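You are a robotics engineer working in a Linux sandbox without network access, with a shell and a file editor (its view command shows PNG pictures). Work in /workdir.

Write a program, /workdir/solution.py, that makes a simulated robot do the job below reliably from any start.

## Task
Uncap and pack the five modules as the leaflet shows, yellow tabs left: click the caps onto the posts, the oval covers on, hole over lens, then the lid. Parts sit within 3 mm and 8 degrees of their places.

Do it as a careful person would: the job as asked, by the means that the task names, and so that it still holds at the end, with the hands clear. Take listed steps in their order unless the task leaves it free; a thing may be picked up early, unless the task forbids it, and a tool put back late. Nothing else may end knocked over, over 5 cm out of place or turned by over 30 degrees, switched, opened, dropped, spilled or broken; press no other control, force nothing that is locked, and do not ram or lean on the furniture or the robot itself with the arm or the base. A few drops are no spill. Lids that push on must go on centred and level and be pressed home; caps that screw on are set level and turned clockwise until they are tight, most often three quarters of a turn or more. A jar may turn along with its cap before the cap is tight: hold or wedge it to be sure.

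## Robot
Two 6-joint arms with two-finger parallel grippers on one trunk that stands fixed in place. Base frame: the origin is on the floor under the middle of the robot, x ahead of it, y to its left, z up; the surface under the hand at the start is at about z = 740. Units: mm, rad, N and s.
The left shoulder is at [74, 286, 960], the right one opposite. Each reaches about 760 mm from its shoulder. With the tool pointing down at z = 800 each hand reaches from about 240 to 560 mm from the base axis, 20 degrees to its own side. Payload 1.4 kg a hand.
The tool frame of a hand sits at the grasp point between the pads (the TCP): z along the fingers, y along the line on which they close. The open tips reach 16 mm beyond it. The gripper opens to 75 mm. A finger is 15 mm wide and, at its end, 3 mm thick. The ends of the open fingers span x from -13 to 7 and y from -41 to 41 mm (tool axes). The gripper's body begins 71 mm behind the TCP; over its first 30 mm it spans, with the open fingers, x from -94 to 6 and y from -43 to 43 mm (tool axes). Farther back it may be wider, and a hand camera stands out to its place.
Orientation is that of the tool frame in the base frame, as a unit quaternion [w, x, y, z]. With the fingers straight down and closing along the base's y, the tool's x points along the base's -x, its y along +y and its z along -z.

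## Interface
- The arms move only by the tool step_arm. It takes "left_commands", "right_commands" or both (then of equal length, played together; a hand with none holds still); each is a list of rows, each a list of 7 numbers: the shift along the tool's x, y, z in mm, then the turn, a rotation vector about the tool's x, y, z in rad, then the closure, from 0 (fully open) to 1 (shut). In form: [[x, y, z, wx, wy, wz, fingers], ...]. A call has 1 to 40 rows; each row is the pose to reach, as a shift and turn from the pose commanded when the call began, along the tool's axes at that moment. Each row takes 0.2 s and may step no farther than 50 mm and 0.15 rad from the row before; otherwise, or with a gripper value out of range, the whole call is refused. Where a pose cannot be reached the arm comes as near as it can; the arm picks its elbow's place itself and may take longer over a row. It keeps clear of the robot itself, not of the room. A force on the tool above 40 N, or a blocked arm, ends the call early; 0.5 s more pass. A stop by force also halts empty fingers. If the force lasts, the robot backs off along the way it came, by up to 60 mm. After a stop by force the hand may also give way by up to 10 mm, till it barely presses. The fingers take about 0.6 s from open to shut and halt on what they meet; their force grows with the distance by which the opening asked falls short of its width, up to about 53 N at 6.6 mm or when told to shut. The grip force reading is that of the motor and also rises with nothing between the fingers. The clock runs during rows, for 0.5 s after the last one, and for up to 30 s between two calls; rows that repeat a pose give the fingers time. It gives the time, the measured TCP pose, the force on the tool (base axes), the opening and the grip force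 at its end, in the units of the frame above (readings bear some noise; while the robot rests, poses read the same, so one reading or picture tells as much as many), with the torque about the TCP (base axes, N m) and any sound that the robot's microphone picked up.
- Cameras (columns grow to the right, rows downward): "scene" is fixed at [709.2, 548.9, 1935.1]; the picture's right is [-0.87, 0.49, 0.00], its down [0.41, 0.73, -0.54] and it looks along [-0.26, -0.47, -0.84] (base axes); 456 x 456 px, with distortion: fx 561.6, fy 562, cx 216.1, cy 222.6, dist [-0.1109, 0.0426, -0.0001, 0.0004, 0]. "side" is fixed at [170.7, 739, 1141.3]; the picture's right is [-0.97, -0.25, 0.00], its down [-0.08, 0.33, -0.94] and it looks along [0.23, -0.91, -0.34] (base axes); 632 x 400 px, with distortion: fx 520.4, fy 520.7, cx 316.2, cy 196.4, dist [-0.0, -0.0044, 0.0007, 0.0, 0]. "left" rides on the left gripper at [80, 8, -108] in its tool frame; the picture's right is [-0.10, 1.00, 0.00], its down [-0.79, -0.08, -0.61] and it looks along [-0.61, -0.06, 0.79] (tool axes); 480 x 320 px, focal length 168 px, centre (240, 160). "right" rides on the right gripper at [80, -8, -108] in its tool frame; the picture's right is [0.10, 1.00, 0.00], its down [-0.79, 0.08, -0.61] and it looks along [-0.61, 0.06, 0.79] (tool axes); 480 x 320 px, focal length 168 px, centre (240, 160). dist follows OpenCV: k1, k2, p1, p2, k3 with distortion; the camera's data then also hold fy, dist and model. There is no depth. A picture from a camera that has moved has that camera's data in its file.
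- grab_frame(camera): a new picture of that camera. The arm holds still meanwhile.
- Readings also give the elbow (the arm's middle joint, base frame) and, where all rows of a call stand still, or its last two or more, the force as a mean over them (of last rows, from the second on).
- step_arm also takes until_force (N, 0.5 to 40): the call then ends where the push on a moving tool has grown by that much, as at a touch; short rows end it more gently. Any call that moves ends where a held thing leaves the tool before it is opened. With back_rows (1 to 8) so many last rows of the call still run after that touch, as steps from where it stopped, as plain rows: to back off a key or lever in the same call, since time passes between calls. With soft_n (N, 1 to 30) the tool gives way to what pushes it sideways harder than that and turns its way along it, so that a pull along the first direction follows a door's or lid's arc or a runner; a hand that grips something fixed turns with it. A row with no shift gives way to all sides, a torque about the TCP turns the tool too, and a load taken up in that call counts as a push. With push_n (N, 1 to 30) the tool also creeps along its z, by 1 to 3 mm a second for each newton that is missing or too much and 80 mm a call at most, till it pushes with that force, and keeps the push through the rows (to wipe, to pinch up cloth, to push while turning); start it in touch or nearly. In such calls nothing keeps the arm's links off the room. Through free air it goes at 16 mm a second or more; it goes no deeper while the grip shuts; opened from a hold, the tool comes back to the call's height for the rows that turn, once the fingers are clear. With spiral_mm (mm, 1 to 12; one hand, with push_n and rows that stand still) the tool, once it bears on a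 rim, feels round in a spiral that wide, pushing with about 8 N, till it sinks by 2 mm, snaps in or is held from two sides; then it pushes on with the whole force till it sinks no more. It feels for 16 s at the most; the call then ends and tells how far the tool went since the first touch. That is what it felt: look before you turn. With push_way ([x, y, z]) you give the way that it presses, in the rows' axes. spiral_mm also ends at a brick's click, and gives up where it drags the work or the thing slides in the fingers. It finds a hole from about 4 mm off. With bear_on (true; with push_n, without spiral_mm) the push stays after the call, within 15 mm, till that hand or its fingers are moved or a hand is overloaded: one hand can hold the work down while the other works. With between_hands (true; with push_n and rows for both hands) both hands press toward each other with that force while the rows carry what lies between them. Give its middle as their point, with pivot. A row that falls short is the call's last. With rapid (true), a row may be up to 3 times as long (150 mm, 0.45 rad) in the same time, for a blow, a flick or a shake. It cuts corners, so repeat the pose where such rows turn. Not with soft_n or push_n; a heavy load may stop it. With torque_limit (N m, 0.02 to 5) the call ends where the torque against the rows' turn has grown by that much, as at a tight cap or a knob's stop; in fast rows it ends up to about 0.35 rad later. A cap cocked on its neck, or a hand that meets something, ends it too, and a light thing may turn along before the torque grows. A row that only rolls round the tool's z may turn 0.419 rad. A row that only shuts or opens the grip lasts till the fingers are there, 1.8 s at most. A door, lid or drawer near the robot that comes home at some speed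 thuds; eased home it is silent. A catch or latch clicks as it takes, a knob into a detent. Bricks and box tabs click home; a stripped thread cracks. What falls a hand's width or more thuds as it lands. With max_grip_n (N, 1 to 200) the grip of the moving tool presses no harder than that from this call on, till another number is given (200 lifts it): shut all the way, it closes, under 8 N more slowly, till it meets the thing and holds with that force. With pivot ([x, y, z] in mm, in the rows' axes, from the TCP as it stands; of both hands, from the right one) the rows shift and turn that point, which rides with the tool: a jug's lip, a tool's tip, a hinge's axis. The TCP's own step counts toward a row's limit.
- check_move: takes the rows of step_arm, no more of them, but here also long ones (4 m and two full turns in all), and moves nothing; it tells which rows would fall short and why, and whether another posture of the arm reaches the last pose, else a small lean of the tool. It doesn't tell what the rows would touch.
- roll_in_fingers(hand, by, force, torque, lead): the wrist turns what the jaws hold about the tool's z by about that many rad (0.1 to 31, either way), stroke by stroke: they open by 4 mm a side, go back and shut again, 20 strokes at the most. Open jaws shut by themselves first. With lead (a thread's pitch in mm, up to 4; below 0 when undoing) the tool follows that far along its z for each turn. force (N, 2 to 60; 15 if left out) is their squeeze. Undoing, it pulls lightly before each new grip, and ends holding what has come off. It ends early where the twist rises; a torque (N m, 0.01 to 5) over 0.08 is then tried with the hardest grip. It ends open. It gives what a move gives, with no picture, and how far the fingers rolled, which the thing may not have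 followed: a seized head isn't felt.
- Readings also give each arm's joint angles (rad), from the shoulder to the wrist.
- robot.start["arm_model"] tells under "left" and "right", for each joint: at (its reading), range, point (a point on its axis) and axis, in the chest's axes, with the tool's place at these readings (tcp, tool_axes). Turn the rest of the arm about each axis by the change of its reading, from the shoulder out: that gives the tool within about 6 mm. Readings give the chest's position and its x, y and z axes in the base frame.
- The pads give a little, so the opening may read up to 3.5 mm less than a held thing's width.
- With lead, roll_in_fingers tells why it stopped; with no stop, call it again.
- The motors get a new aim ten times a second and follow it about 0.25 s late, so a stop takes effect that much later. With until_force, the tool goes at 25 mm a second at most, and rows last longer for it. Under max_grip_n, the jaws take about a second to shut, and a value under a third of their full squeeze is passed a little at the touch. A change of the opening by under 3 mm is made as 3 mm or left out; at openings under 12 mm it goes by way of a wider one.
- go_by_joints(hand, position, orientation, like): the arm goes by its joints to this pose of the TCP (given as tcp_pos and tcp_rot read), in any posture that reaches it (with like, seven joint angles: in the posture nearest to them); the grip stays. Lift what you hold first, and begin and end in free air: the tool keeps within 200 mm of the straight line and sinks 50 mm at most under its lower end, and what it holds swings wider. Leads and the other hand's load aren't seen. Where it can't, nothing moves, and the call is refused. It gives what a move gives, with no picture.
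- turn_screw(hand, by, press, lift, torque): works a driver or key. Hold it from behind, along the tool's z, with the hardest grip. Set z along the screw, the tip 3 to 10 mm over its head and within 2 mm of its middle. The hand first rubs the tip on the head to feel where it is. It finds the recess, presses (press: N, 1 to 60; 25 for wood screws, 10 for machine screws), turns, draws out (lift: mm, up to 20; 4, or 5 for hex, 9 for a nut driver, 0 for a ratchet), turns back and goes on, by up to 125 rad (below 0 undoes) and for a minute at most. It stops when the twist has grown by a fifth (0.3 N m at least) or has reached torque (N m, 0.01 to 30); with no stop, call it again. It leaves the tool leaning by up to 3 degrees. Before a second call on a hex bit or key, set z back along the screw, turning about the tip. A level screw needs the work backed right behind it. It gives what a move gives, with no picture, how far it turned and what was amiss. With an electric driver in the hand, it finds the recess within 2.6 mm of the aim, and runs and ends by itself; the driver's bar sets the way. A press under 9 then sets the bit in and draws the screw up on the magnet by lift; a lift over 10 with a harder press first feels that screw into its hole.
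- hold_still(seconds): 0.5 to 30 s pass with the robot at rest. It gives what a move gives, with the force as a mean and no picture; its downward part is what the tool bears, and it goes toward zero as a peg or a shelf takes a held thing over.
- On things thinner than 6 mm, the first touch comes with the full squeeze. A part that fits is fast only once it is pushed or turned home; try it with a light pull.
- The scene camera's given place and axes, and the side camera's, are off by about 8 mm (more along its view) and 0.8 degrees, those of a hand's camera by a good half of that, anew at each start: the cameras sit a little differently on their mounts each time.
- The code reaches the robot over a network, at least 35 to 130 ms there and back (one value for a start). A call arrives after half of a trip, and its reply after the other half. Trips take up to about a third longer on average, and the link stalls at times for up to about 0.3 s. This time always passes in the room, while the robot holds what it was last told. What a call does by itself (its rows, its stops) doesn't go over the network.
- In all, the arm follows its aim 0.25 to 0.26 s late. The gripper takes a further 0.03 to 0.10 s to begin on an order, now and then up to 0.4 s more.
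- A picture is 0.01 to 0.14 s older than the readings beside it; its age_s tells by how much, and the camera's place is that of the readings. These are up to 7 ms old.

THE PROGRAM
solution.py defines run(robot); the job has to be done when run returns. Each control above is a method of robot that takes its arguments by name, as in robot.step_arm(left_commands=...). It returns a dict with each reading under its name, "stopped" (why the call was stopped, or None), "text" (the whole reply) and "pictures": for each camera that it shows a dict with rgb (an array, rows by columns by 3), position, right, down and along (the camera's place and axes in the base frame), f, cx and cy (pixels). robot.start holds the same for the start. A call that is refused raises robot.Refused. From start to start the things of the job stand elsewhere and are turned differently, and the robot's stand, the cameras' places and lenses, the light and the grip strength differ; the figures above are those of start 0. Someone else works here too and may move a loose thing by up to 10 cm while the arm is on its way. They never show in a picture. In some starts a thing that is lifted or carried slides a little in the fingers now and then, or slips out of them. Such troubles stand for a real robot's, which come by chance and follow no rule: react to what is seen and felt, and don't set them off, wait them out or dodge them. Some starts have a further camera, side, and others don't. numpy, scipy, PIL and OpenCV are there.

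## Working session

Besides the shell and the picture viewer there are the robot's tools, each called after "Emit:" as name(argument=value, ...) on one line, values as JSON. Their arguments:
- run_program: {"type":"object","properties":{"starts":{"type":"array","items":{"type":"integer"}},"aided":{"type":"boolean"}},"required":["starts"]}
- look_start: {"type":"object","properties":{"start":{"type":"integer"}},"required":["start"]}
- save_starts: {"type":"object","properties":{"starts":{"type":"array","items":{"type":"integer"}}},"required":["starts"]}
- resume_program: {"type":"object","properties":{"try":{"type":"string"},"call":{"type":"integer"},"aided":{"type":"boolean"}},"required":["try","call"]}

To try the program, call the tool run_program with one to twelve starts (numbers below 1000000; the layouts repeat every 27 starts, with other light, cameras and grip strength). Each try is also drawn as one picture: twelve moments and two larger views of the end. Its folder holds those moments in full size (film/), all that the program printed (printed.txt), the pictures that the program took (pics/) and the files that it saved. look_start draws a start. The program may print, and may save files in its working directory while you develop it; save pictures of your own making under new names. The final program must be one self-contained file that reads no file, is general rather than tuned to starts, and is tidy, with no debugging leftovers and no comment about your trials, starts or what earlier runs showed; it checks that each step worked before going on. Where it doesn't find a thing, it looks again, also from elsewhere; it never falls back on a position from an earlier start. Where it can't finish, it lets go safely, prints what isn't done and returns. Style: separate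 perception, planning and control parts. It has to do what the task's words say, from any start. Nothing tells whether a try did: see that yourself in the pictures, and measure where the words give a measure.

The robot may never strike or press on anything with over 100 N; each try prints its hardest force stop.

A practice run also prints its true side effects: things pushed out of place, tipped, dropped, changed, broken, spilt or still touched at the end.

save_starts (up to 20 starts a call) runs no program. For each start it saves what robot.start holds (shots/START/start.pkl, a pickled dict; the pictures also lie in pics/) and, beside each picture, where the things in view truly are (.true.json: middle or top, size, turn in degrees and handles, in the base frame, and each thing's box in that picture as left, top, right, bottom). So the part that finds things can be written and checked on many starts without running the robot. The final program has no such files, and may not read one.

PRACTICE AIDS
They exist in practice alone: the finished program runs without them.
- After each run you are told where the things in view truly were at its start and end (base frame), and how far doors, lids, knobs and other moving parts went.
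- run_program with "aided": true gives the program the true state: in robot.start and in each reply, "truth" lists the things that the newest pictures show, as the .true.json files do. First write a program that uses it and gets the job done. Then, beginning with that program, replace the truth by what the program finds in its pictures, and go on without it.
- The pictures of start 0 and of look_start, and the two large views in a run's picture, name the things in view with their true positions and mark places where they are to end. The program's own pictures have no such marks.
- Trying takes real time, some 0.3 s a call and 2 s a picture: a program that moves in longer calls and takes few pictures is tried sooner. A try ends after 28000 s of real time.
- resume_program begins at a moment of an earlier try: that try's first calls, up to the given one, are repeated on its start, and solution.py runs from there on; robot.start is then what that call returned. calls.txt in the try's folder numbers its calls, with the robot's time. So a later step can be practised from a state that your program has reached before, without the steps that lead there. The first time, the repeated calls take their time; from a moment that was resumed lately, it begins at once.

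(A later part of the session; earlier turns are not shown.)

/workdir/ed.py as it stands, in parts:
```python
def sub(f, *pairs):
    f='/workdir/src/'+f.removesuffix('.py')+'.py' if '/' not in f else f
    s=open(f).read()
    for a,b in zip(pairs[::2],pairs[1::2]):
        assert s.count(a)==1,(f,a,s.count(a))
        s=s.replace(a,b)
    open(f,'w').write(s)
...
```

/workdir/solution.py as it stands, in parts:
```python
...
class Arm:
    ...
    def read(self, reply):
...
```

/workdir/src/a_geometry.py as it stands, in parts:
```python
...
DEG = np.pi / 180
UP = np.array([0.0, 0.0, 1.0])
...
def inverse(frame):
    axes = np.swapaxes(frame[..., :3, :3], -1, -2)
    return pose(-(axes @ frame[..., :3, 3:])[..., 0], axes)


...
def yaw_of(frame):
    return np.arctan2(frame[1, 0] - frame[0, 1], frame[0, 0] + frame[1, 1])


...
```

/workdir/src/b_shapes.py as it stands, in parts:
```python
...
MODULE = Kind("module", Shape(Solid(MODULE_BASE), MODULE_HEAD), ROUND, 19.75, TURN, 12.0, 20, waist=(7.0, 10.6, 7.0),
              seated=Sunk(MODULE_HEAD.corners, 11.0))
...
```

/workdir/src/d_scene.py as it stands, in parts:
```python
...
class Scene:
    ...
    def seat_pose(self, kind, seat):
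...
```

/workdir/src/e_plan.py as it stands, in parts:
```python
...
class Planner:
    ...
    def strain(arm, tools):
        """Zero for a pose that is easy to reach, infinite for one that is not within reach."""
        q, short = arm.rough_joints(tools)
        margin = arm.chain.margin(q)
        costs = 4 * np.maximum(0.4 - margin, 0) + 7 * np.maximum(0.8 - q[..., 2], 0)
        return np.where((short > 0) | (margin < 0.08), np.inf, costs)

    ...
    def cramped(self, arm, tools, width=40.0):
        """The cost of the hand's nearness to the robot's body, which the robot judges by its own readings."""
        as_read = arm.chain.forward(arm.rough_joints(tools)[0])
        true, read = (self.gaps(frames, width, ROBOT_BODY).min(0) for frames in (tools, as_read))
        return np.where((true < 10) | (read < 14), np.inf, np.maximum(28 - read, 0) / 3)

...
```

```bash
cd /workdir && ls && wc -l src/* && grep -n "def side_views" -A40 src/e_plan.py && grep -n "PATIENCE" src/*.py
```

```text
a1.py
a2.py
a3.py
aims.pkl
ba.py
capped.pkl
ck.py
dev.txt
devlib.py
dips.pkl
dips.py
dv.sh
e1.py
e10.py
e11.py
e12.py
e13.py
e14.py
e15.py
e16.py
e17.py
e18.py
e2.py
e20.py
e21.py
e22.py
e23.py
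e24.py
e25.py
e26.py
e27.py
e28.py
e29.py
e3.py
e30.py
e4.py
e5.py
e6.py
e7.py
e8.py
e9.py
ed.py
ed1.py
ed10.py
ed11.py
ed12.py
ed13.py
ed14.py
ed15.py
ed16.py
ed17.py
ed18.py
ed19.py
ed2.py
ed20.py
ed21.py
ed22.py
ed23.py
ed3.py
ed4.py
ed5.py
ed6.py
ed7.py
ed8.py
ed9.py
edge.py
fallen.pkl
final.py
final.sh
fits.pks
fric.pkl
fric2.pkl
g1.py
g2.py
gauge.pkl
grip.pkl
h1.py
h2.py
handback.pkl
ins.pkl
insp.pkl
jl.py
k1.py
k10.py
k2.pkl
k2.py
k3.py
k4.py
k5.py
k6.py
k7.pkl
k7.py
k8.py
k9.pkl
k9.py
lib.py
lid0.pkl
lidv.py
log.pks
lp.py
m1.py
m10.py
m2.py
m3.py
m4.py
m5.py
m6.py
m7.py
m8.py
m9.py
mk.sh
mods.pkl
mont.py
nd.npy
nd.py
nd2.py
old
p1.py
p2.py
p3.pkl
p3.py
p_edit.py
p_tmp.py
pics
plate.pkl
plate2.pkl
plot.py
pocket.pkl
pocket596.pkl
q1.py
q10.py
q11.py
q12.py
q13.py
q2.py
q3.py
q4.py
q5.py
q6.py
q7.py
q8.py
q9.py
r1.py
r10.py
r11.py
r12.py
r13.py
r14.py
r15.py
r16.py
r17.py
r18.py
r19.py
r2.py
r20.py
r3.py
r4.py
r5.py
r6.py
r7.py
r8.py
r9.py
ring.pkl
runs
s1.py
s2.py
s3.py
s4.py
s5.py
s6.py
s7.py
sh.sh
shots
solution.py
src
src_bak1
src_bak10
src_bak11
src_bak12
src_bak2
src_bak3
src_bak4
src_bak5
src_bak6
src_bak7
src_bak8
src_bak9
src_coax
start0
t.py
t1.py
t10.py
t11.py
t12.py
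t2.py
t3.py
t4.py
t5.py
t6.py
t7.py
t8.py
t9.py
tabs.pkl
tr.py
truth.py
u1.py
u2.py
u3.py
u4.py
u5.py
u6.py
u7.py
u8.py
u9.py
unused.py
up.py
v
w1.py
w2.py
w3.py
w4.py
w5.py
x1.py
x10.py
x11.py
x12.py
x13.py
x14.py
x15.py
x16.py
x17.py
x18.py
x19.py
x2.py
x3.py
x30.py
x31.py
x32.py
x33.py
x34.py
x35.py
x36.py
x37.py
x38.py
x39.py
x4.py
x5.py
x6.py
x7.py
x8.py
x9.py
x_common.py
   206 src/a_geometry.py
   349 src/b_shapes.py
   416 src/c_vision.py
   382 src/d_scene.py
   474 src/e_plan.py
   354 src/f_arm.py
   645 src/g_skills.py
   352 src/h_job.py
    65 src/z_dev.py
  3243 total
419:    def side_views(self, arm, tool, behind=False):
420-        """Poses above and beside a grasp, or rather behind it, the best first, for a close look at its place."""
421-        tools = raised(tool, 60) @ pose([[0, 35, 0], [0, -35, 0], [-45, 0, 0], [0, 0, 0]])
422-        gaps = self.gaps(tools, arm.width if behind else 60.0, self.scene.blocks(self.scene.things) + ROBOT_BODY).min(0)
423-        costs = np.minimum(self.strain(arm, tools) + self.cramped(arm, tools), 50) + np.maximum(15 - gaps, 0)
424-        order = np.argsort(costs + [0, 0, -3 if behind else 1.5, 2])
425-        return tools[order[:max(np.count_nonzero(costs < 12), 1)]]
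426-
427-    # ---- ways
428-
429-    def lowest(self, arm, tools):
430-        """The height of the lowest point of the hand, or of its load with a margin."""
431-        hand = hand_points(tools, arm.width)[..., 2].min(-1)
432-        if arm.load is None:
433-            return hand
434-        return np.minimum(hand, apply(tools @ arm.load_pose, arm.load.kind.corners)[..., 2].min(-1) - 8)
435-
436-    def aloft(self, arm, tools):
437-        return shifted(tools, np.maximum(SAFE_Z - self.lowest(arm, tools), 0)[..., None] * UP)
438-
439-    def clearance(self, arm, tools, blocks):
440-        """The least distance, in these poses, between the hand and the blocks, and between its load and the robot."""
441-        gaps = [self.gaps(tools, arm.width, blocks).min()]
442-        if arm.load:
443-            gaps += [block.distance(apply(tools @ arm.load_pose, arm.load.kind.corners)).min() for block in ROBOT_BODY]
444-        return min(gaps)
445-
446-    def route(self, arm, goal):
447-        """Postures that take the hand up, across and down to the goal, clear of everything."""
448-        here, there = self.aloft(arm, arm.tool), self.aloft(arm, goal)
449-        first, last = arm.joints_for(here), arm.joints_for(there)
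450-        blocks = self.scene.blocks(self.scene.things) + ROBOT_BODY + hand_blocks(self.other(arm))
451-        enough = min(15.0, self.clearance(arm, np.array([here, there]), blocks) - 1)
452-        detours = [[]] + [[arm.joints_for(arm.station(bearing, radius, height)) * [1, 1, 1, 1, 1, 0] + share * np.eye(6)[5]
453-                           for bearing, share in stops]
454-                          for radius, height in ((330, 860), (280, 950))
455-                          for stops in ([((first[0] + last[0]) / 2, (first[5] + last[5]) / 2)], [(first[0], first[5])],
456-                                        [(last[0], last[5])], [(first[0], first[5]), (last[0], last[5])])]
457-        best, widest = None, -np.inf
458-        for stops in detours:
459-            knots = [first, *stops, last]
src/h_job.py:16:    PATIENCE = 10       # the mishaps that are put up with in one step of the leaflet
src/h_job.py:316:        return next((kind for kind in steps if mishaps[kind] <= self.PATIENCE and (kind is not LID or len(steps) == 1)), None)
```

```bash
cd /workdir && grep -n "def inspect" -A60 src/g_skills.py; grep -n "def check_seat" -A45 src/g_skills.py; cat ed.py; cat final.sh
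```

```text
162:    def inspect(self, arm, thing):
163-        """Look at a thing in its seat from aslant, if need be with the other hand too; true if it shows as it should."""
164-        target, expected, other, eyes = thing.place + 10 * UP, thing.pose, self.planner.other(arm), []
165-        for looker, turn, lean in ((arm, 0, 28), (arm, 25, 18), (other, 0, 28), (arm, -25, 18)):
166-            self.stand_by(self.planner.other(looker))
167-            turn = self.planner.square_on(looker, target) + turn * DEG
168-            if self.view(looker, target, 230 if thing.kind.long else 150, turn, lean * DEG, tried=eyes):
169-                thing.pose, shot = expected, self.look(looker)
170-                eyes.append(shot.eye)
171-                seen = thing.shows_seated(shot.masked(self.scene.clutter(thing), 0) if thing.kind is BLISTER else shot)
172-                show(self, 'inspect %s %.1f' % (seen, thing.footing), thing)  # DEV
173-                if seen:
174-                    self.stand_by(other)
175-                    return True
176-        return False
177-
178-    def check_seat(self, arm, thing):
179-        if self.inspect(arm, thing):
180-            return
181-        if thing.kind is BLISTER:
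182-            thing.seat, thing.home, thing.propped = None, False, True
183-            raise Trouble("the blister does not lie flat in its nest")
184-        raise Lost(thing, "is not in its seat")
185-
186-    def feel_load(self, arm):
187-        thing = arm.load
188-        if thing and arm.width < thing.kind.thinnest - 5:
189-            arm.load = None
190-            raise Lost(thing, "slipped out of the fingers")
191-
192-    def check_load(self, arm, fresh=False):
193-        """See that the load is still in the fingers, and how it sits there; gives the shot."""
194-        self.feel_load(arm)
195-        thing, kind, turns, shot = arm.load, arm.load.kind, [0.0], self.look(arm)
196-        if kind is MODULE and not fresh:    # its outline is lost in the shade of a pocket
197-            return shot
198-        if fresh and kind.oval and DEG < abs(kind.askew(inverse(arm.load_pose))) < 60 * DEG:
199-            turns = np.linspace(0, kind.askew(inverse(arm.load_pose)), 9)
200-        spread = [0.8, 0.2, 0.8, 0.01, 0.03, 0.03] if fresh else [0.15, 0.15, 0.15, 0.005, 0.02, 0.015]
201-        spin, sinking = np.kron(np.eye(2), arm.load_pose[:3, :3]), np.r_[thing.pose[2, :3], 0, 0, 0]
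202-        held, slid = Thing(kind, thing.pose), Thing(kind, thing.pose)
203-        held.doubt(spin.T @ np.diag(np.square(spread)) @ spin + 0.7 * np.outer(sinking, sinking))
204-        slid.doubt(16 * held.covariance)
205-        share, enough = held.refine(shot, float(len(turns) > 1), turns, enough=0.38), 0.5 if kind is LID else 0.6
206-        if share < enough and slid.refine(shot, 7, turns, enough=max(enough, share + 0.27)):
207-            held = slid
208-        elif not share:
209-            raise Trouble(f"the {kind.name} has shifted in the fingers")
210-        dbg('    in hand', held is slid, '%.2f' % share, inverse(arm.tool)[:3, :3] @ (held.pose - thing.pose)[:3, 3], pose_step(inverse(thing.pose) @ held.pose)[3:] / DEG)  # DEV
211-        thing.pose, thing.covariance = held.pose, held.covariance
212-        if kind is MODULE:
213-            thing.find_front(shot, 7 * DEG)
214-        arm.load_pose = inverse(arm.tool) @ thing.pose
215-        show(self, 'held', thing)  # DEV
216-        return shot
217-
218-    # ---- taking and letting go
219-
220-    def close_on(self, arm, thing, squeeze):
221-        """Shut the fingers, and feel that the thing is between them; gives the arm."""
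222-        grip = inverse(thing.pose) @ arm.tool
178:    def check_seat(self, arm, thing):
179-        if self.inspect(arm, thing):
180-            return
181-        if thing.kind is BLISTER:
182-            thing.seat, thing.home, thing.propped = None, False, True
183-            raise Trouble("the blister does not lie flat in its nest")
184-        raise Lost(thing, "is not in its seat")
185-
186-    def feel_load(self, arm):
187-        thing = arm.load
188-        if thing and arm.width < thing.kind.thinnest - 5:
189-            arm.load = None
190-            raise Lost(thing, "slipped out of the fingers")
191-
192-    def check_load(self, arm, fresh=False):
193-        """See that the load is still in the fingers, and how it sits there; gives the shot."""
194-        self.feel_load(arm)
195-        thing, kind, turns, shot = arm.load, arm.load.kind, [0.0], self.look(arm)
196-        if kind is MODULE and not fresh:    # its outline is lost in the shade of a pocket
197-            return shot
198-        if fresh and kind.oval and DEG < abs(kind.askew(inverse(arm.load_pose))) < 60 * DEG:
199-            turns = np.linspace(0, kind.askew(inverse(arm.load_pose)), 9)
200-        spread = [0.8, 0.2, 0.8, 0.01, 0.03, 0.03] if fresh else [0.15, 0.15, 0.15, 0.005, 0.02, 0.015]
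201-        spin, sinking = np.kron(np.eye(2), arm.load_pose[:3, :3]), np.r_[thing.pose[2, :3], 0, 0, 0]
202-        held, slid = Thing(kind, thing.pose), Thing(kind, thing.pose)
203-        held.doubt(spin.T @ np.diag(np.square(spread)) @ spin + 0.7 * np.outer(sinking, sinking))
204-        slid.doubt(16 * held.covariance)
205-        share, enough = held.refine(shot, float(len(turns) > 1), turns, enough=0.38), 0.5 if kind is LID else 0.6
206-        if share < enough and slid.refine(shot, 7, turns, enough=max(enough, share + 0.27)):
207-            held = slid
208-        elif not share:
209-            raise Trouble(f"the {kind.name} has shifted in the fingers")
210-        dbg('    in hand', held is slid, '%.2f' % share, inverse(arm.tool)[:3, :3] @ (held.pose - thing.pose)[:3, 3], pose_step(inverse(thing.pose) @ held.pose)[3:] / DEG)  # DEV
211-        thing.pose, thing.covariance = held.pose, held.covariance
212-        if kind is MODULE:
213-            thing.find_front(shot, 7 * DEG)
214-        arm.load_pose = inverse(arm.tool) @ thing.pose
215-        show(self, 'held', thing)  # DEV
216-        return shot
217-
218-    # ---- taking and letting go
219-
220-    def close_on(self, arm, thing, squeeze):
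221-        """Shut the fingers, and feel that the thing is between them; gives the arm."""
222-        grip = inverse(thing.pose) @ arm.tool
223-        width, opening = thing.kind.width(grip), arm.width
def sub(f, *pairs):
    f='/workdir/src/'+f.removesuffix('.py')+'.py' if '/' not in f else f
    s=open(f).read()
    for a,b in zip(pairs[::2],pairs[1::2]):
        assert s.count(a)==1,(f,a,s.count(a))
        s=s.replace(a,b)
    open(f,'w').write(s)
def cut(f, a, b, new):
    """replace from the start of a up to the start of b (b=None: to the end)"""
    f='/workdir/src/'+f.removesuffix('.py')+'.py' if '/' not in f else f
    s=open(f).read(); assert s.count(a)==1,(a,s.count(a)); i=s.index(a); j=len(s) if b is None else s.index(b,i+1)
    open(f,'w').write(s[:i]+new+s[j:])
#!/bin/bash
cat src/[a-y]_*.py | grep -v '# DEV$' > ${1:-final.py}
```

```bash
cd /workdir && grep -n "def shows_seated" -A32 src/*.py | cut -d- -f2- | cut -c1-170; grep -n "def seat_pose" -A22 src/d_scene.py; grep -n "def turn_between\|def heading\|def yaw\|def wrap\|^def " src/a_geometry.py; grep -n "check_seat\|inspect(" src/*.py
```

```text
src/d_scene.py:83:    def shows_seated(self, shot):
84-        """Whether the thing shows in its seat, fully down and facing the right way; its pose is brought up to date."""
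85-        if self.kind is MODULE:
86-            frame = track_tab(shot, self.pose)
87-            frame = None if frame is None else turn_about_tab(shot, frame)
88-            if frame is None or np.linalg.norm((frame - self.pose)[:3, 3]) > 6:
89-                return False
90-            self.pose = frame
91-            return True
92-        height = self.place[2]
93-        self.doubt(SEATED)
94-        if not self.refine(shot, 2, span(12 * DEG, 6 * DEG) if self.kind is COVER else [0]):
95-            return False
96-        if self.kind is BLISTER:
97-            if self.footing > height + 2.0:
98-                return False
99-            self.pose = flat_pose(*self.place[:2], height, yaw_of(self.pose))
100-            self.doubt(SEATED * [1, 1, 0.03, 0.03, 0.03, 1])
101-            self.refine(shot)
102-        return self.kind is not COVER or ring_evidence(shot, self.pose) > -0.05
103-
104-    def find_front(self, shot, least=0.0):
105-        """Turn the pose of a module or a cover if the thing proves to face another way."""
106-        turn = tab_turn(shot, self.pose) if self.kind is MODULE else None
107-        if turn is not None:
108-            self.front = 1.0
109-        elif self.kind is COVER:
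110-            self.front += ring_evidence(shot, self.pose)
111-            turn, self.front = np.pi * (self.front < 0), abs(self.front)
112-        if turn is not None and abs(turn) > least:
113-            spin = np.kron(np.eye(2), rotation(turn * UP))
114-            self.pose, self.covariance = self.pose @ flat_pose(0, 0, 0, turn), spin.T @ self.covariance @ spin
115-
151:    def seat_pose(self, kind, seat):
152-        if kind is BLISTER:
153-            return self.plate @ NEST
154-        if kind is CAP:
155-            return raised(self.plate @ POSTS[seat], CAP_ON_POST)
156-        if kind is COVER:
157-            return raised(self.seat_pose(MODULE, seat), COVER_ON_MODULE)
158-        blister = self.seated(BLISTER).level
159-        return raised(blister, LID_ON_BLISTER) if kind is LID else blister @ POCKETS[seat]
160-
161-    # ---- obstacles
162-
163-    def on_bench(self, points, margin):
164-        local = apply(inverse(self.plate), points)[..., :2]
165-        return ((local > BENCH[0] + margin) & (local < BENCH[1] - margin)).all(-1)
166-
167-    def floors(self):
168-        """The level surfaces above the table on which a thing may stand."""
169-        return ([Block(frame, *half, TRAY_FLOOR) for frame, half in self.trays]
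170-                + [Block(self.plate @ pose([-41.25, 0, 0]), 68, 119, PLATE_TOP)])
171-
172-    def blister_under(self, place):
173-        return next((thing for thing in self.things if thing.kind is BLISTER
25:def grid(*ranges):
30:def span(half, step):
35:def skew(v):
42:def rotation(vector):
50:def rotation_vector(matrix):
54:def pose(position=(0.0, 0.0, 0.0), axes=None):
62:def flat_pose(x, y, z, yaw=0.0):
66:def inverse(frame):
71:def apply(frame, points):
76:def step_pose(step):
82:def pose_step(frame):
86:def shifted(frame, shift):
92:def raised(frame, height):
96:def between(a, b, share):
103:def yaw_of(frame):
107:def wrap(angle, period=2 * np.pi):
111:def nearest_rotation(matrix):
116:def tool_axes(yaw=0.0, lean=0.0):
121:def pose_error(goal, frame):
127:def damped_solution(columns, error):
src/g_skills.py:162:    def inspect(self, arm, thing):
src/g_skills.py:178:    def check_seat(self, arm, thing):
src/g_skills.py:179:        if self.inspect(arm, thing):
src/g_skills.py:444:                    self.check_seat(arm, below)
src/h_job.py:116:            self.check_seat(self.right, self.scene.seated(BLISTER, 0))
src/h_job.py:146:            self.check_seat(arm, thing)
src/h_job.py:169:            self.check_seat(self.planner.press(thing).arm, thing)
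```

```bash
cd /workdir && cat src/h_job.py | grep -v '# DEV$'
```

```text
# ======================================================================================
# The job
# ======================================================================================

class Job(Hands):
    """The steps of the leaflet, one after the other, each tried again if it goes wrong."""

    STEPS = {BLISTER: "the blister in its nest", CAP: "caps on the posts", MODULE: "modules in the pockets",
             COVER: "covers on the modules", LID: "the lid on the blister"}
    SOURCES = {CAP: (CAP, CAPPED)}
    SWEEP = {"left": [(300, 180), (300, 400), (470, 400), (470, 180)],
             "right": [(250, -50), (230, -250), (230, -420), (400, -450), (400, -250), (580, -400), (580, -150)]}
    OUTSKIRTS = {"left": [(620, 350), (430, 30)], "right": [(680, -200), (680, -450), (520, -560)]}
    PATIENCE = 10       # the mishaps that are put up with in one step of the leaflet

    def __init__(self, robot):
        super().__init__(robot)
        self.sweeps, self.disturbed = 0, False
        self.survey_due, self.leads = True, []      # whether something has to be looked for, and where things were lost

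    # ---- getting to know the bench

    def prepare(self):
        """Find the plate, and learn the errors of cameras and arms."""
        pictures, shots = dict(self.link.reading["pictures"]), []
        for attempt in range(4):
            for arm in self.arms:
                mount, share = find_mount(pictures[arm.side], arm.read_pose)
                arm.mount = mount if share > 0.6 or arm.mount is None else arm.mount
            self.scene.plate = guess_plate([Shot(picture) for picture in pictures.values()])
            if self.scene.plate is not None:
                self.calibration.start_over(self.scene.plate)
                shots = []
                for arm in (self.right, self.left):
                    self.stand_by(self.planner.other(arm))
                    shots.append(self.calibrate(arm))
                if min(map(len, shots)) >= 3:
                    self.calibration.fix_plate()
                    self.scene.find_leaflet(sum(shots, [])[::3])
                    return
            for arm in self.arms:
                self.travel(arm, arm.station(0.25 * attempt - 0.2, 270, 930))
            pictures = {camera: self.link.picture(camera) for camera in pictures}
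        self.scene.plate = None
        raise Trouble("the plate with the posts is not to be found")

    def sweep(self):
        """Shots of the whole bench, each time from other places."""
        aside, shots = 50 * bool(self.sweeps) * np.array([np.cos(2.4 * self.sweeps), np.sin(2.4 * self.sweeps)]), []
        for arm in self.arms:
            self.stand_by(self.planner.other(arm))
            arm.closure = 0.0
            for target in self.SWEEP[arm.side] + (self.OUTSKIRTS[arm.side] if self.sweeps else []):
                if self.view(arm, np.array([*(target + aside), TABLE_Z]), 270 - 30 * (self.sweeps % 2)):
                    shots.append(self.look(arm))
        self.sweeps += 1
        return shots

    def look_around(self, place):
        """Shots of one place from several sides."""
        arm, shots = self.nearest_arm(place), []
        self.stand_by(self.planner.other(arm))
        arm.closure = 0.0
        target = np.array([max(place[0], 240), place[1], TABLE_Z])
        for turn, lean in ((0, 20), (45, 10), (-45, 10), (0, -5)):
            if any(self.view(arm, target, far, turn * DEG, lean * DEG, off * DEG) for far, off in ((220, 25), (270, 10))):
                shots.append(self.look(arm))
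        return shots

    def seek(self, place):
        self.survey_due, self.disturbed, self.leads = True, True, self.leads + [place]

    def survey(self):
        """Look for what is missing: first where it was lost, then over the whole bench."""
        scene, self.survey_due, self.scene.strangers = self.scene, False, []
        for lead in self.leads[-2:] + [None] * 2:
            shots = self.sweep() if lead is None else self.look_around(lead)
            if not shots:
                continue
            if lead is None and len(scene.trays) < len(TRAY_SIZES):
                scene.find_trays(shots)
            scene.confirm(shots)
            for kind in (BLISTER, LID):
                if kind in scene.missing():
                    scene.find_long(shots, kind, lead)
            if MODULE in scene.missing():
                scene.find_in_pockets(shots)
            kinds = [kind for kind in scene.missing() if kind in (SMALL_KINDS if self.disturbed else (CAPPED, COVER))]
            scene.find_small(shots, [posture for kind in kinds for posture in (kind.postures if self.disturbed else [kind])])
            if not scene.missing():
                self.leads = []
                return

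    # ---- seats

    def free_seats(self, kind):
        seats = [seat for seat in range(1 if kind.long else 5) if not self.scene.seated(kind, seat)]
        return [seat for seat in seats if kind is not COVER or self.scene.seated(MODULE, seat)]

    def unfastened(self, kind):
        return [thing for thing in self.scene.things if thing.kind is kind and thing.seat is not None and not thing.home]

    def best_seat(self, thing):
        """The free seat that is easiest to fill with this thing."""
        takings, seats = self.planner.takings(thing), self.free_seats(thing.kind)
        costs = [min(self.planner.direct(thing, self.scene.seat_pose(thing.kind, seat), takings).cost, 9) for seat in seats]
        return seats[int(np.argmin(costs))]

    def bring(self, thing):
        """Take the thing and carry it to a seat, or to a free spot from where that is easier."""
        if thing.kind is MODULE and len(self.free_seats(MODULE)) == len(POCKETS):
            self.check_seat(self.right, self.scene.seated(BLISTER, 0))
        seat = self.best_seat(thing)
        self.deliver(self.take(thing, lambda thing: self.planner.carry(thing, self.scene.seat_pose(thing.kind, seat))), seat)

    def deliver(self, arm, seat):
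        thing = arm.load
        plan = self.planner.carry(thing, self.scene.seat_pose(thing.kind, seat))
        if plan.final and thing.kind is LID:
            self.close_pack(arm, plan.goal)
        elif plan.final:
            self.seat(arm, seat, plan.goal)
        else:
            self.set_down(arm, self.planner.parking(arm) if plan.goal is None else plan.goal)

    def seat(self, arm, seat, goal):
        """Put the load into its seat, press it home and see that it is there."""
        thing, kind, clicks = arm.load, arm.load.kind, self.link.clicks
        spot = self.planner.touch_spot(arm, goal) if kind is COVER else None
        if spot is not None:
            self.find_foot(arm, spot)
        self.work_in(arm, goal, self.scene.seated(MODULE, seat) if kind is COVER else None)
        if kind is COVER and self.link.clicks > clicks:
            self.centre(arm, goal)
        self.let_go(arm)
        thing.pose, thing.seat, thing.home = self.scene.seat_pose(kind, seat), seat, self.link.clicks > clicks
        self.move(arm, raised(arm.tool, 25), 60, 0)
        thing.home = self.link.clicks > clicks
        if kind in (BLISTER, MODULE):
            self.check_seat(arm, thing)
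            thing.home = True

    def close_pack(self, arm, goal):
        """Let the lid slip over the blister by its own weight."""
        lid, seating, clicks = arm.load, SEATINGS[LID], self.link.clicks
        self.measure_lid(arm)
        self.hover(arm, goal, seating.entry + 2.0)
        self.let_go(arm)
        lid.pose, lid.seat = goal, 0
        self.move(arm, raised(arm.tool, 30), 60, 0)
        if self.link.clicks > clicks:       # it has snapped on as it fell, so a press will not be heard
            lid.home = True
            self.press_home(lid)

    def fasten(self, thing):
        """Press a thing that lies in its seat until it clicks; if it will not, it has to be put in anew."""
        thing.presses += 1
        thing.home = self.press_home(thing, (-1, 0, 1)[thing.presses % 3] * (thing.kind is LID))
        if not thing.home and thing.presses % 3 == 0:
            if thing.kind is not COVER:
                thing.seat, thing.propped = None, thing.kind.long
                raise Trouble(f"the {thing.kind.name} does not click home")
            self.check_seat(self.planner.press(thing).arm, thing)
            thing.home = True

    # ---- the steps

    def uncap(self, capped):
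        """Pull the cap off between the hands, click it onto a post, and put the bare module by."""
        clicks = self.link.clicks
        holder = self.grip(capped, self.planner.lift)
        taker = self.planner.other(holder)
        if self.link.clicks < clicks and self.leaves_module(holder):
            cap = self.note_uncapped(holder)
            self.check_load(holder, fresh=True)
            return self.deliver(holder, self.best_seat(cap))
        module = self.join(self.lift(holder), MODULE, CONTACTS, 40)
        self.met = {arm.side: (arm.q, arm.slack) for arm in self.arms}
        self.pull_apart(holder, taker)
        self.scene.things.append(module)
        cap = self.note_uncapped(holder)
        self.stand_by(taker)
        self.check_load(holder, fresh=True)
        self.deliver(holder, self.best_seat(cap))
        self.put_by(self.hand_back(taker))

    def leaves_module(self, holder):
        """Lift a cap that the squeeze alone has popped off; true if its module is seen to stay behind."""
        frame, views = holder.load.level, self.planner.side_views(holder, holder.tool, behind=True)
        self.move(holder, raised(holder.tool, 22), 30)
        for tool in views[:3]:
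            self.travel(holder, tool)
            module = self.scene.identify([self.look(holder).masked([holder.load.hull], 3)], frame, (MODULE,), 12)
            if module:
                self.scene.things.append(module)
                return True
        return False

    def note_uncapped(self, holder):
        """From now on this hand holds a cap alone; gives that cap."""
        self.scene.forget(holder.load)
        holder.load, holder.load_pose = Thing(CAP, holder.load.pose), holder.load_pose @ pose(CAP_ON_MODULE * UP)
        self.scene.things.append(holder.load)
        return holder.load

    def put_by(self, arm):
        """Set a bare module down where it is handy for the pocket that will be its own."""
        seats = self.free_seats(MODULE)
        self.put_near(arm, self.scene.seat_pose(MODULE, seats[(len(self.scene.loose(MODULE)) - 1) % len(seats)]))

    def put_near(self, arm, frame):
        plan = self.planner.relay(arm.load, frame, self.planner.takings(arm.load))
        self.set_down(arm, self.planner.parking(arm) if plan.goal is None else plan.goal)

    def turn_over(self, overturned):
        """Pass a cap or a cover that lies upside down to the other hand, which sets it down the right way up."""
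        giver, kind = self.take(overturned, self.planner.lift), overturned.kind
        overturned.kind, giver.load_pose = kind.upright, giver.load_pose @ kind.rest
        try:
            thing = self.join(giver, kind.upright, COVER_RING if kind.upright is COVER else CAP_DISC, 30)
        finally:
            overturned.kind, giver.load_pose = kind, giver.load_pose @ inverse(kind.rest)
        self.scene.forget(overturned)
        self.scene.things.append(thing)
        self.let_go(giver, 8)
        self.draw_back(giver, -thing.pose[:3, 2])
        self.stand_by(giver)
        taker = self.planner.other(giver)
        self.set_down(taker, self.planner.parking(taker))

    def stand_up(self, thing):
        """Take a toppled thing, tip it back as far as the hand allows, and let it settle on its foot."""
        arm = self.grip(thing, self.planner.lift)
        self.move(arm, raised(arm.tool, 22), 50)
        angle = righting(inverse(arm.load_pose))
        if angle < min(thing.kind.tipped - 45 * DEG, 60 * DEG):
            self.put_near(arm, arm.station(0.0, 380, TABLE_Z))
            raise Trouble(f"the {thing.kind.name} needs another grip to be stood up")
        goal = self.planner.parking(arm, angle)
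        self.travel(arm, self.holding(arm, goal, 25))
        self.feel_load(arm)
        self.move(arm, self.holding(arm, goal, -5), 20)
        self.let_go(arm, 8)
        self.move(arm, raised(arm.tool, 40))
        self.scene.forget(thing)
        self.seek(thing.place)

    def handling(self, kind):
        if kind.upright is not kind:
            return self.stand_up if kind in TOPPLED else self.turn_over
        return self.uncap if kind is CAPPED else self.bring

    def clear_away(self, thing):
        arm = self.take(thing, self.planner.lift)
        self.set_down(arm, self.planner.parking(arm))

    def advance(self, kind):
        """Do one piece of work toward filling the seats of this kind."""
        strays = [thing for thing in self.scene.strays() if thing.failures < 3 + 2 * list(self.STEPS).index(kind)]
        things = strays or self.scene.loose(*self.SOURCES.get(kind, (kind,)))
        if self.survey_due:
            return self.survey()
        if self.unfastened(kind):
            return self.fasten(self.unfastened(kind)[0])
        if not things:
            self.survey_due = self.disturbed = True
            raise Trouble(f"no {kind.name} is in sight")
        thing = min(things, key=lambda thing: (thing.failures, thing.kind is not kind, self.planner.lift(thing).cost))
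        try:
            if self.scene.pocketed(thing):
                self.look_into_pocket(thing)
            (self.clear_away if strays and thing.kind not in TOPPLED else self.handling(thing.kind))(thing)
        except MISHAPS:
            thing.failures, thing.kinds = thing.failures + 1, self.scene.lookalikes(thing.kind)
            raise

    def recover(self, trouble):
        """Get both hands free again, with what they hold set down."""
        for _ in range(5):
            if isinstance(trouble, Lost):
                self.scene.forget(trouble.thing)
                self.seek(trouble.thing.place)
            try:
                for arm in self.arms:
                    self.rise(arm)
                    self.feel_load(arm)
                for arm in sorted(self.arms, key=lambda arm: arm.from_below):
                    if arm.from_below:
                        self.put_by(self.hand_back(arm))
                    elif arm.load:
                        self.set_down(arm, self.planner.parking(arm))
                return
            except MISHAPS as another:
                trouble = another
        raise trouble

    def undone(self):
        counts = {kind: sum(thing.kind is kind and thing.home for thing in self.scene.things) for kind in self.STEPS}
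        return [text if kind.long else f"{5 - counts[kind]} {text}" for kind, text in self.STEPS.items()
                if counts[kind] < (1 if kind.long else 5)]

    def next_step(self, mishaps):
        """The first step of the leaflet that is still open and can be worked on, or None."""
        steps = [BLISTER]
        if not self.free_seats(BLISTER):
            steps = [kind for kind in self.STEPS if self.free_seats(kind) or self.unfastened(kind)]
        return next((kind for kind in steps if mishaps[kind] <= self.PATIENCE and (kind is not LID or len(steps) == 1)), None)

    def work(self):
        mishaps = collections.Counter()
        for _ in range(160):
            kind = self.next_step(mishaps)
            if kind is None:
                return
            try:
                self.advance(kind)
            except MISHAPS as trouble:
                mishaps[kind] += 1
                self.recover(trouble)

    def finish(self):
        """Leave nothing in the fingers, take the hands clear, and tell what is not done."""
        for arm in self.arms:
            with contextlib.suppress(*MISHAPS):
                if arm.load:
                    self.lay_down(arm)
        for arm in self.arms:
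            with contextlib.suppress(*MISHAPS):
                self.stand_by(arm)
        print("Not done: " + ", ".join(self.undone()) if self.undone() else "All five modules are packed.")


def run(robot):
    job = Job(robot)
    try:
        job.prepare()
        job.work()
    except MISHAPS as trouble:
        print(f"Giving up: {trouble}.")
    finally:
        job.finish()
```

```bash
cd /workdir && cp -r src src_bak13 && cat > ed24.py <<'EOF'
from ed import *
sub('e_plan', '''        costs = np.minimum(self.strain(arm, tools) + self.cramped(arm, tools), 50) + np.maximum(15 - gaps, 0)
        order = np.argsort(costs + [0, 0, -3 if behind else 1.5, 2])
        return tools[order[:max(np.count_nonzero(costs < 12), 1)]]
''', '''        strain = np.minimum(self.strain(arm, tools), 50)
        costs = strain + np.minimum(self.cramped(arm, tools), 50) + np.maximum(15 - gaps, 0)
        order = np.argsort(costs + 2 * strain + [0, 0, -3 if behind else 1.5, 2])
        return tools[order[(costs[order] < 12) | (np.arange(len(tools)) == 0)]]
''')
sub('h_job', 'PATIENCE = 10 ', 'PATIENCE = 15 ')
sub('g_skills', '''        target, expected, other, eyes = thing.place + 10 * UP, thing.pose, self.planner.other(arm), []
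''', '''        expected = self.scene.seat_pose(MODULE, thing.seat) if thing.kind is MODULE else thing.pose
        target, other, eyes = thing.place + 10 * UP, self.planner.other(arm), []
''')
sub('d_scene', '''            if frame is None or np.linalg.norm((frame - self.pose)[:3, 3]) > 6:
                return False
''', '''            if frame is None or np.linalg.norm((frame - self.pose)[:3, 3]) > 6:
                return False
            if abs(yaw_of(inverse(self.pose) @ frame)) > 18 * DEG:      # it leans in its pocket
                return False
''')
EOF
python ed24.py; grep -n "shows_seated" src/*.py; sed -n 425,460p src/g_skills.py; grep -n "def yaw_of" -A3 src/a_geometry.py; grep -n "def turn_about_tab" -A25 src/c_vision.py
```

```text
src/d_scene.py:83:    def shows_seated(self, shot):
src/d_scene.py:297:            if not self.seated(MODULE, seat) and sum(map(module.shows_seated, self.nearest(shots, module.pose))) > 1:
src/g_skills.py:172:                seen = thing.shows_seated(shot.masked(self.scene.clutter(thing), 0) if thing.kind is BLISTER else shot)
                below.pose = below.pose if tracked is None else tracked
                goal = raised(below.pose, COVER_ON_MODULE)
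            mouth, point = raised(goal, seating.entry) @ pose([*(aside * seating.leeway), 0]), arm.load_pose[:3, 3]
            start = self.holding(arm, shifted(mouth, -gap * arm.downward(point)) @ tilt)
            if not arm.reaches(start):
                raise Trouble(f"the {arm.side} hand cannot hold the {kind.name} square to its seat")
            if np.linalg.norm((start - arm.tool)[:3, 3]) > 4.5:
                self.move(arm, raised(start, 1), 30)
                continue
            square = arm.settle(start, 1.0, 4, (0.12, 0.12, 0.12, *np.repeat(seating.squareness, (2, 1))))
            if arm.aim_dip(point, mouth, gap, seating.leeway) and (square or attempt > 3):
                break
        return mouth

    def work_in(self, arm, goal, below=None):
        """Dip the load gently into its seat, or a little beside that if it does not go in, and push it down."""
        thing, seating, clicks = arm.load, SEATINGS[arm.load.kind], self.link.clicks
        for attempt, aside in enumerate(FEELING):
            if attempt == 0 or below and attempt % 3 == 0:
                if below:
                    self.check_seat(arm, below)
                over = raised(below.pose, COVER_ON_MODULE) if below else goal
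                self.travel(arm, self.holding(arm, over @ hook(thing.kind, inverse(arm.load_pose)), seating.entry + 18))
            n = _logged.n  # DEV
            mouth = self.take_aim(arm, goal, aside, below)
            checkpoint(self, arm=arm.side, goal=goal) if not aside.any() else 0  # DEV
            arm.dip(arm.load_pose[:3, 3], mouth[2, 3] - (5.5 if thing.kind is COVER else 4.0))
            if self.link.clicks > clicks:
                return
            self.check_load(arm)
            dbg('    DIP', thing.kind.name, aside, 'calls', _logged.n - n, (pose_step(inverse(mouth) @ thing.pose) / [1, 1, 1, DEG, DEG, DEG]).round(1), '%.1f' % (thing.footing - mouth[2, 3]), pair(thing.place) if below else '')  # DEV
            if thing.footing < mouth[2, 3] - seating.inside and self.push_in(arm, goal):
                return
            self.move(arm, raised(arm.tool, max(mouth[2, 3] - thing.place[2], 0) + 6), 20)
        raise Trouble(f"the {thing.kind.name} finds no way into its seat")

103:def yaw_of(frame):
104-    return np.arctan2(frame[1, 0] - frame[0, 1], frame[0, 0] + frame[1, 1])
105-
106-
374:def turn_about_tab(shot, frame):
375-    """The pose of a module whose tab is placed well, turned so that its head fits too; None if that does not show."""
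376-    frames = frame @ pose(TAB, rotation(span(36 * DEG, DEG)[:, None] * UP)) @ pose(-TAB)
377-    uv, normals, _ = shot.edge_pixels(frames, *MODULE.seated.edges(apply(inverse(frame), shot.eye))[:2])
378-    if not uv.size:
379-        return None
380-    image = cv2.GaussianBlur(shot.channels[GREY], (0, 0), 0.6) ** 0.7
381-    outside, inside = sample(image, uv + normals), sample(image, uv - normals)
382-    scores = ((outside - inside) * shot.sees(uv)).mean(1) / np.percentile(outside, 90)
383-    return frames[max(scores.argmax() - 2, 0)] if scores.max() > 0.15 else None
384-
385-
386-def find_face(shots, frame, reach):
387-    """The pose of a cover in a pocket, whose outline is lost in the shade, from its ring and its hole; or None."""
388-    turns = pose(RING, rotation(np.arange(0, TURN, 3 * DEG)[:, None] * UP)) @ pose(-RING)
389-    scores, rings = 0.0, []
390-    for shot in shots:
391-        score, ring = search_near([shot], COVER_RING, frame, reach, step=0.7, blur=0.6, limit=0.6)
392-        if score > 0.35:
393-            rings.append(fit_shape(shot, COVER_RING, ring, [2, 2, 0.1, 1e-3, 1e-3, 1e-3], reaches=(1.5, 1.5)).pose)
394-            hole, beside = (sample(shot.smooth(GREY, 0.6), shot.project(apply(rings[-1] @ turns, points)))
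395-                            for points in (HOLE, BESIDE_HOLE))
396-            scores += beside.min(1) - hole.mean(1)
397-    return rings[0] @ turns[scores.argmax()] if len(rings) > len(shots) / 2 else None
398-
399-
```

```bash
cd /workdir && ./final.sh && python unused.py; ./final.sh solution.py && python -c "import ast;ast.parse(open('solution.py').read())" && wc solution.py && grep -n "open(\|pickle\|dbg\|truth\|DEV\|np.load\|imread\|imwrite" solution.py; head -40 solution.py
```

```text
unused def run
unused local eye in outline
undefined set()
  3139  19448 165129 solution.py
1833:    """A Kalman filter for the plate's pose and for what parts an arm's readings from the truth."""
"""Uncap five camera modules and pack them in a blister, as the leaflet shows.

The file has five parts: geometry, the shapes of the things, perception, planning and
control. Lengths are in mm and angles in rad; a pose is a 4 x 4 matrix in the base frame.
"""
import collections
import contextlib
import functools
import itertools

import cv2
import numpy as np
from scipy.optimize import linprog
from scipy.spatial.transform import Rotation

# ======================================================================================
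# Geometry
# ======================================================================================

DEG = np.pi / 180
UP = np.array([0.0, 0.0, 1.0])
FINGERS_DOWN = np.diag([-1.0, 1.0, -1.0])


def grid(*ranges):
    """All combinations of values from the ranges, one in each row."""
    return np.stack(np.meshgrid(*ranges, indexing="ij"), -1).reshape(-1, len(ranges))


def span(half, step):
    count = int(round(half / step))
    return np.arange(-count, count + 1) * step


def skew(v):
    v = np.asarray(v, float)
    m = np.zeros(v.shape[:-1] + (3, 3))
    m[..., 2, 1], m[..., 0, 2], m[..., 1, 0] = v[..., 0], v[..., 1], v[..., 2]
    return m - np.swapaxes(m, -1, -2)
```

```bash
cd /workdir && grep -n "def outline" -A14 solution.py | head -60
```

```text
283:    def outline(self, eye):
284-        far = ((self.xy - eye[:2]) * self.normal).sum(1) > 0
285-        points = np.column_stack([self.xy, np.where(far, self.high, self.low)])
286-        keep = far | (not self.far_side)
287-        return points[keep], np.cross(UP, np.column_stack([self.normal, 0 * far]))[keep]
288-
289-
290-class Mark(Rim):
291-    """A flat outline, which shows only on the side that it faces."""
292-
293-    def __init__(self, line, height, channel, polarity, facing=1):
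294-        super().__init__(line, height, height, channel, polarity)
295-        self.facing = facing
296-
297:    def outline(self, eye):
298-        points, tangents = super().outline(eye)
299-        keep = self.facing * (eye[2] - self.high) > 0.25 * np.linalg.norm(points - eye, axis=1)
300-        return points[keep], self.facing * tangents[keep]
301-
302-
303-class Solid(Part):
304-    """A convex body; its outline is the hull of its corners as seen from the eye."""
305-
306-    def __init__(self, corners, count=44, channel=VALUE, polarity=DARK):
307-        self.corners, self.count = np.reshape(corners, (-1, 3)), count
308-        self.channel, self.polarity = channel, polarity
309-
310-    def flatten(self, eye, points):
311-        ahead = self.corners.mean(0) - eye
--
317:    def outline(self, eye):
318-        flat = self.flatten(eye, self.corners)
319-        order = cv2.convexHull(flat, returnPoints=False)[:, 0]
320-        order = np.r_[order, order[0]]
321-        way = np.r_[0, np.cumsum(np.linalg.norm(np.diff(flat[order], axis=0), axis=1))]
322-        places = np.interp((np.arange(self.count) + 0.5) / self.count * way[-1], way, np.arange(len(way)))
323-        a, b = self.corners[order[places.astype(int)]], self.corners[order[places.astype(int) + 1]]
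324-        return a + (b - a) * (places % 1)[:, None], (b - a) / np.linalg.norm(b - a, axis=1, keepdims=True)
325-
326-    def overlaps(self, eye, points, margin=0.8):
327-        hull = cv2.convexHull(self.flatten(eye, self.corners))
328-        return np.array([cv2.pointPolygonTest(hull, (float(x), float(y)), True) > -margin
329-                         for x, y in self.flatten(eye, points)], bool)
330-
331-
--
339:    def outline(self, eye):
340-        points, tangents = super().outline(eye)
341-        behind = eye + (points - eye) * (eye[2] - self.flange) / (eye[2] - points[:, 2:])
342-        keep = (Block(np.eye(4), POCKET_HALF, POCKET_HALF, 40, 8.2).distance(behind + UP) > 1.5) & (points[:, 2] > self.flange)
343-        return points[keep], tangents[keep]
344-
345-
346-class Shape:
347-    """Parts that belong together; of several solids, only the common outline counts."""
348-
349-    def __init__(self, *parts):
350-        self.parts = parts
351-        self.corners = np.vstack([part.corners for part in parts])
352-
```

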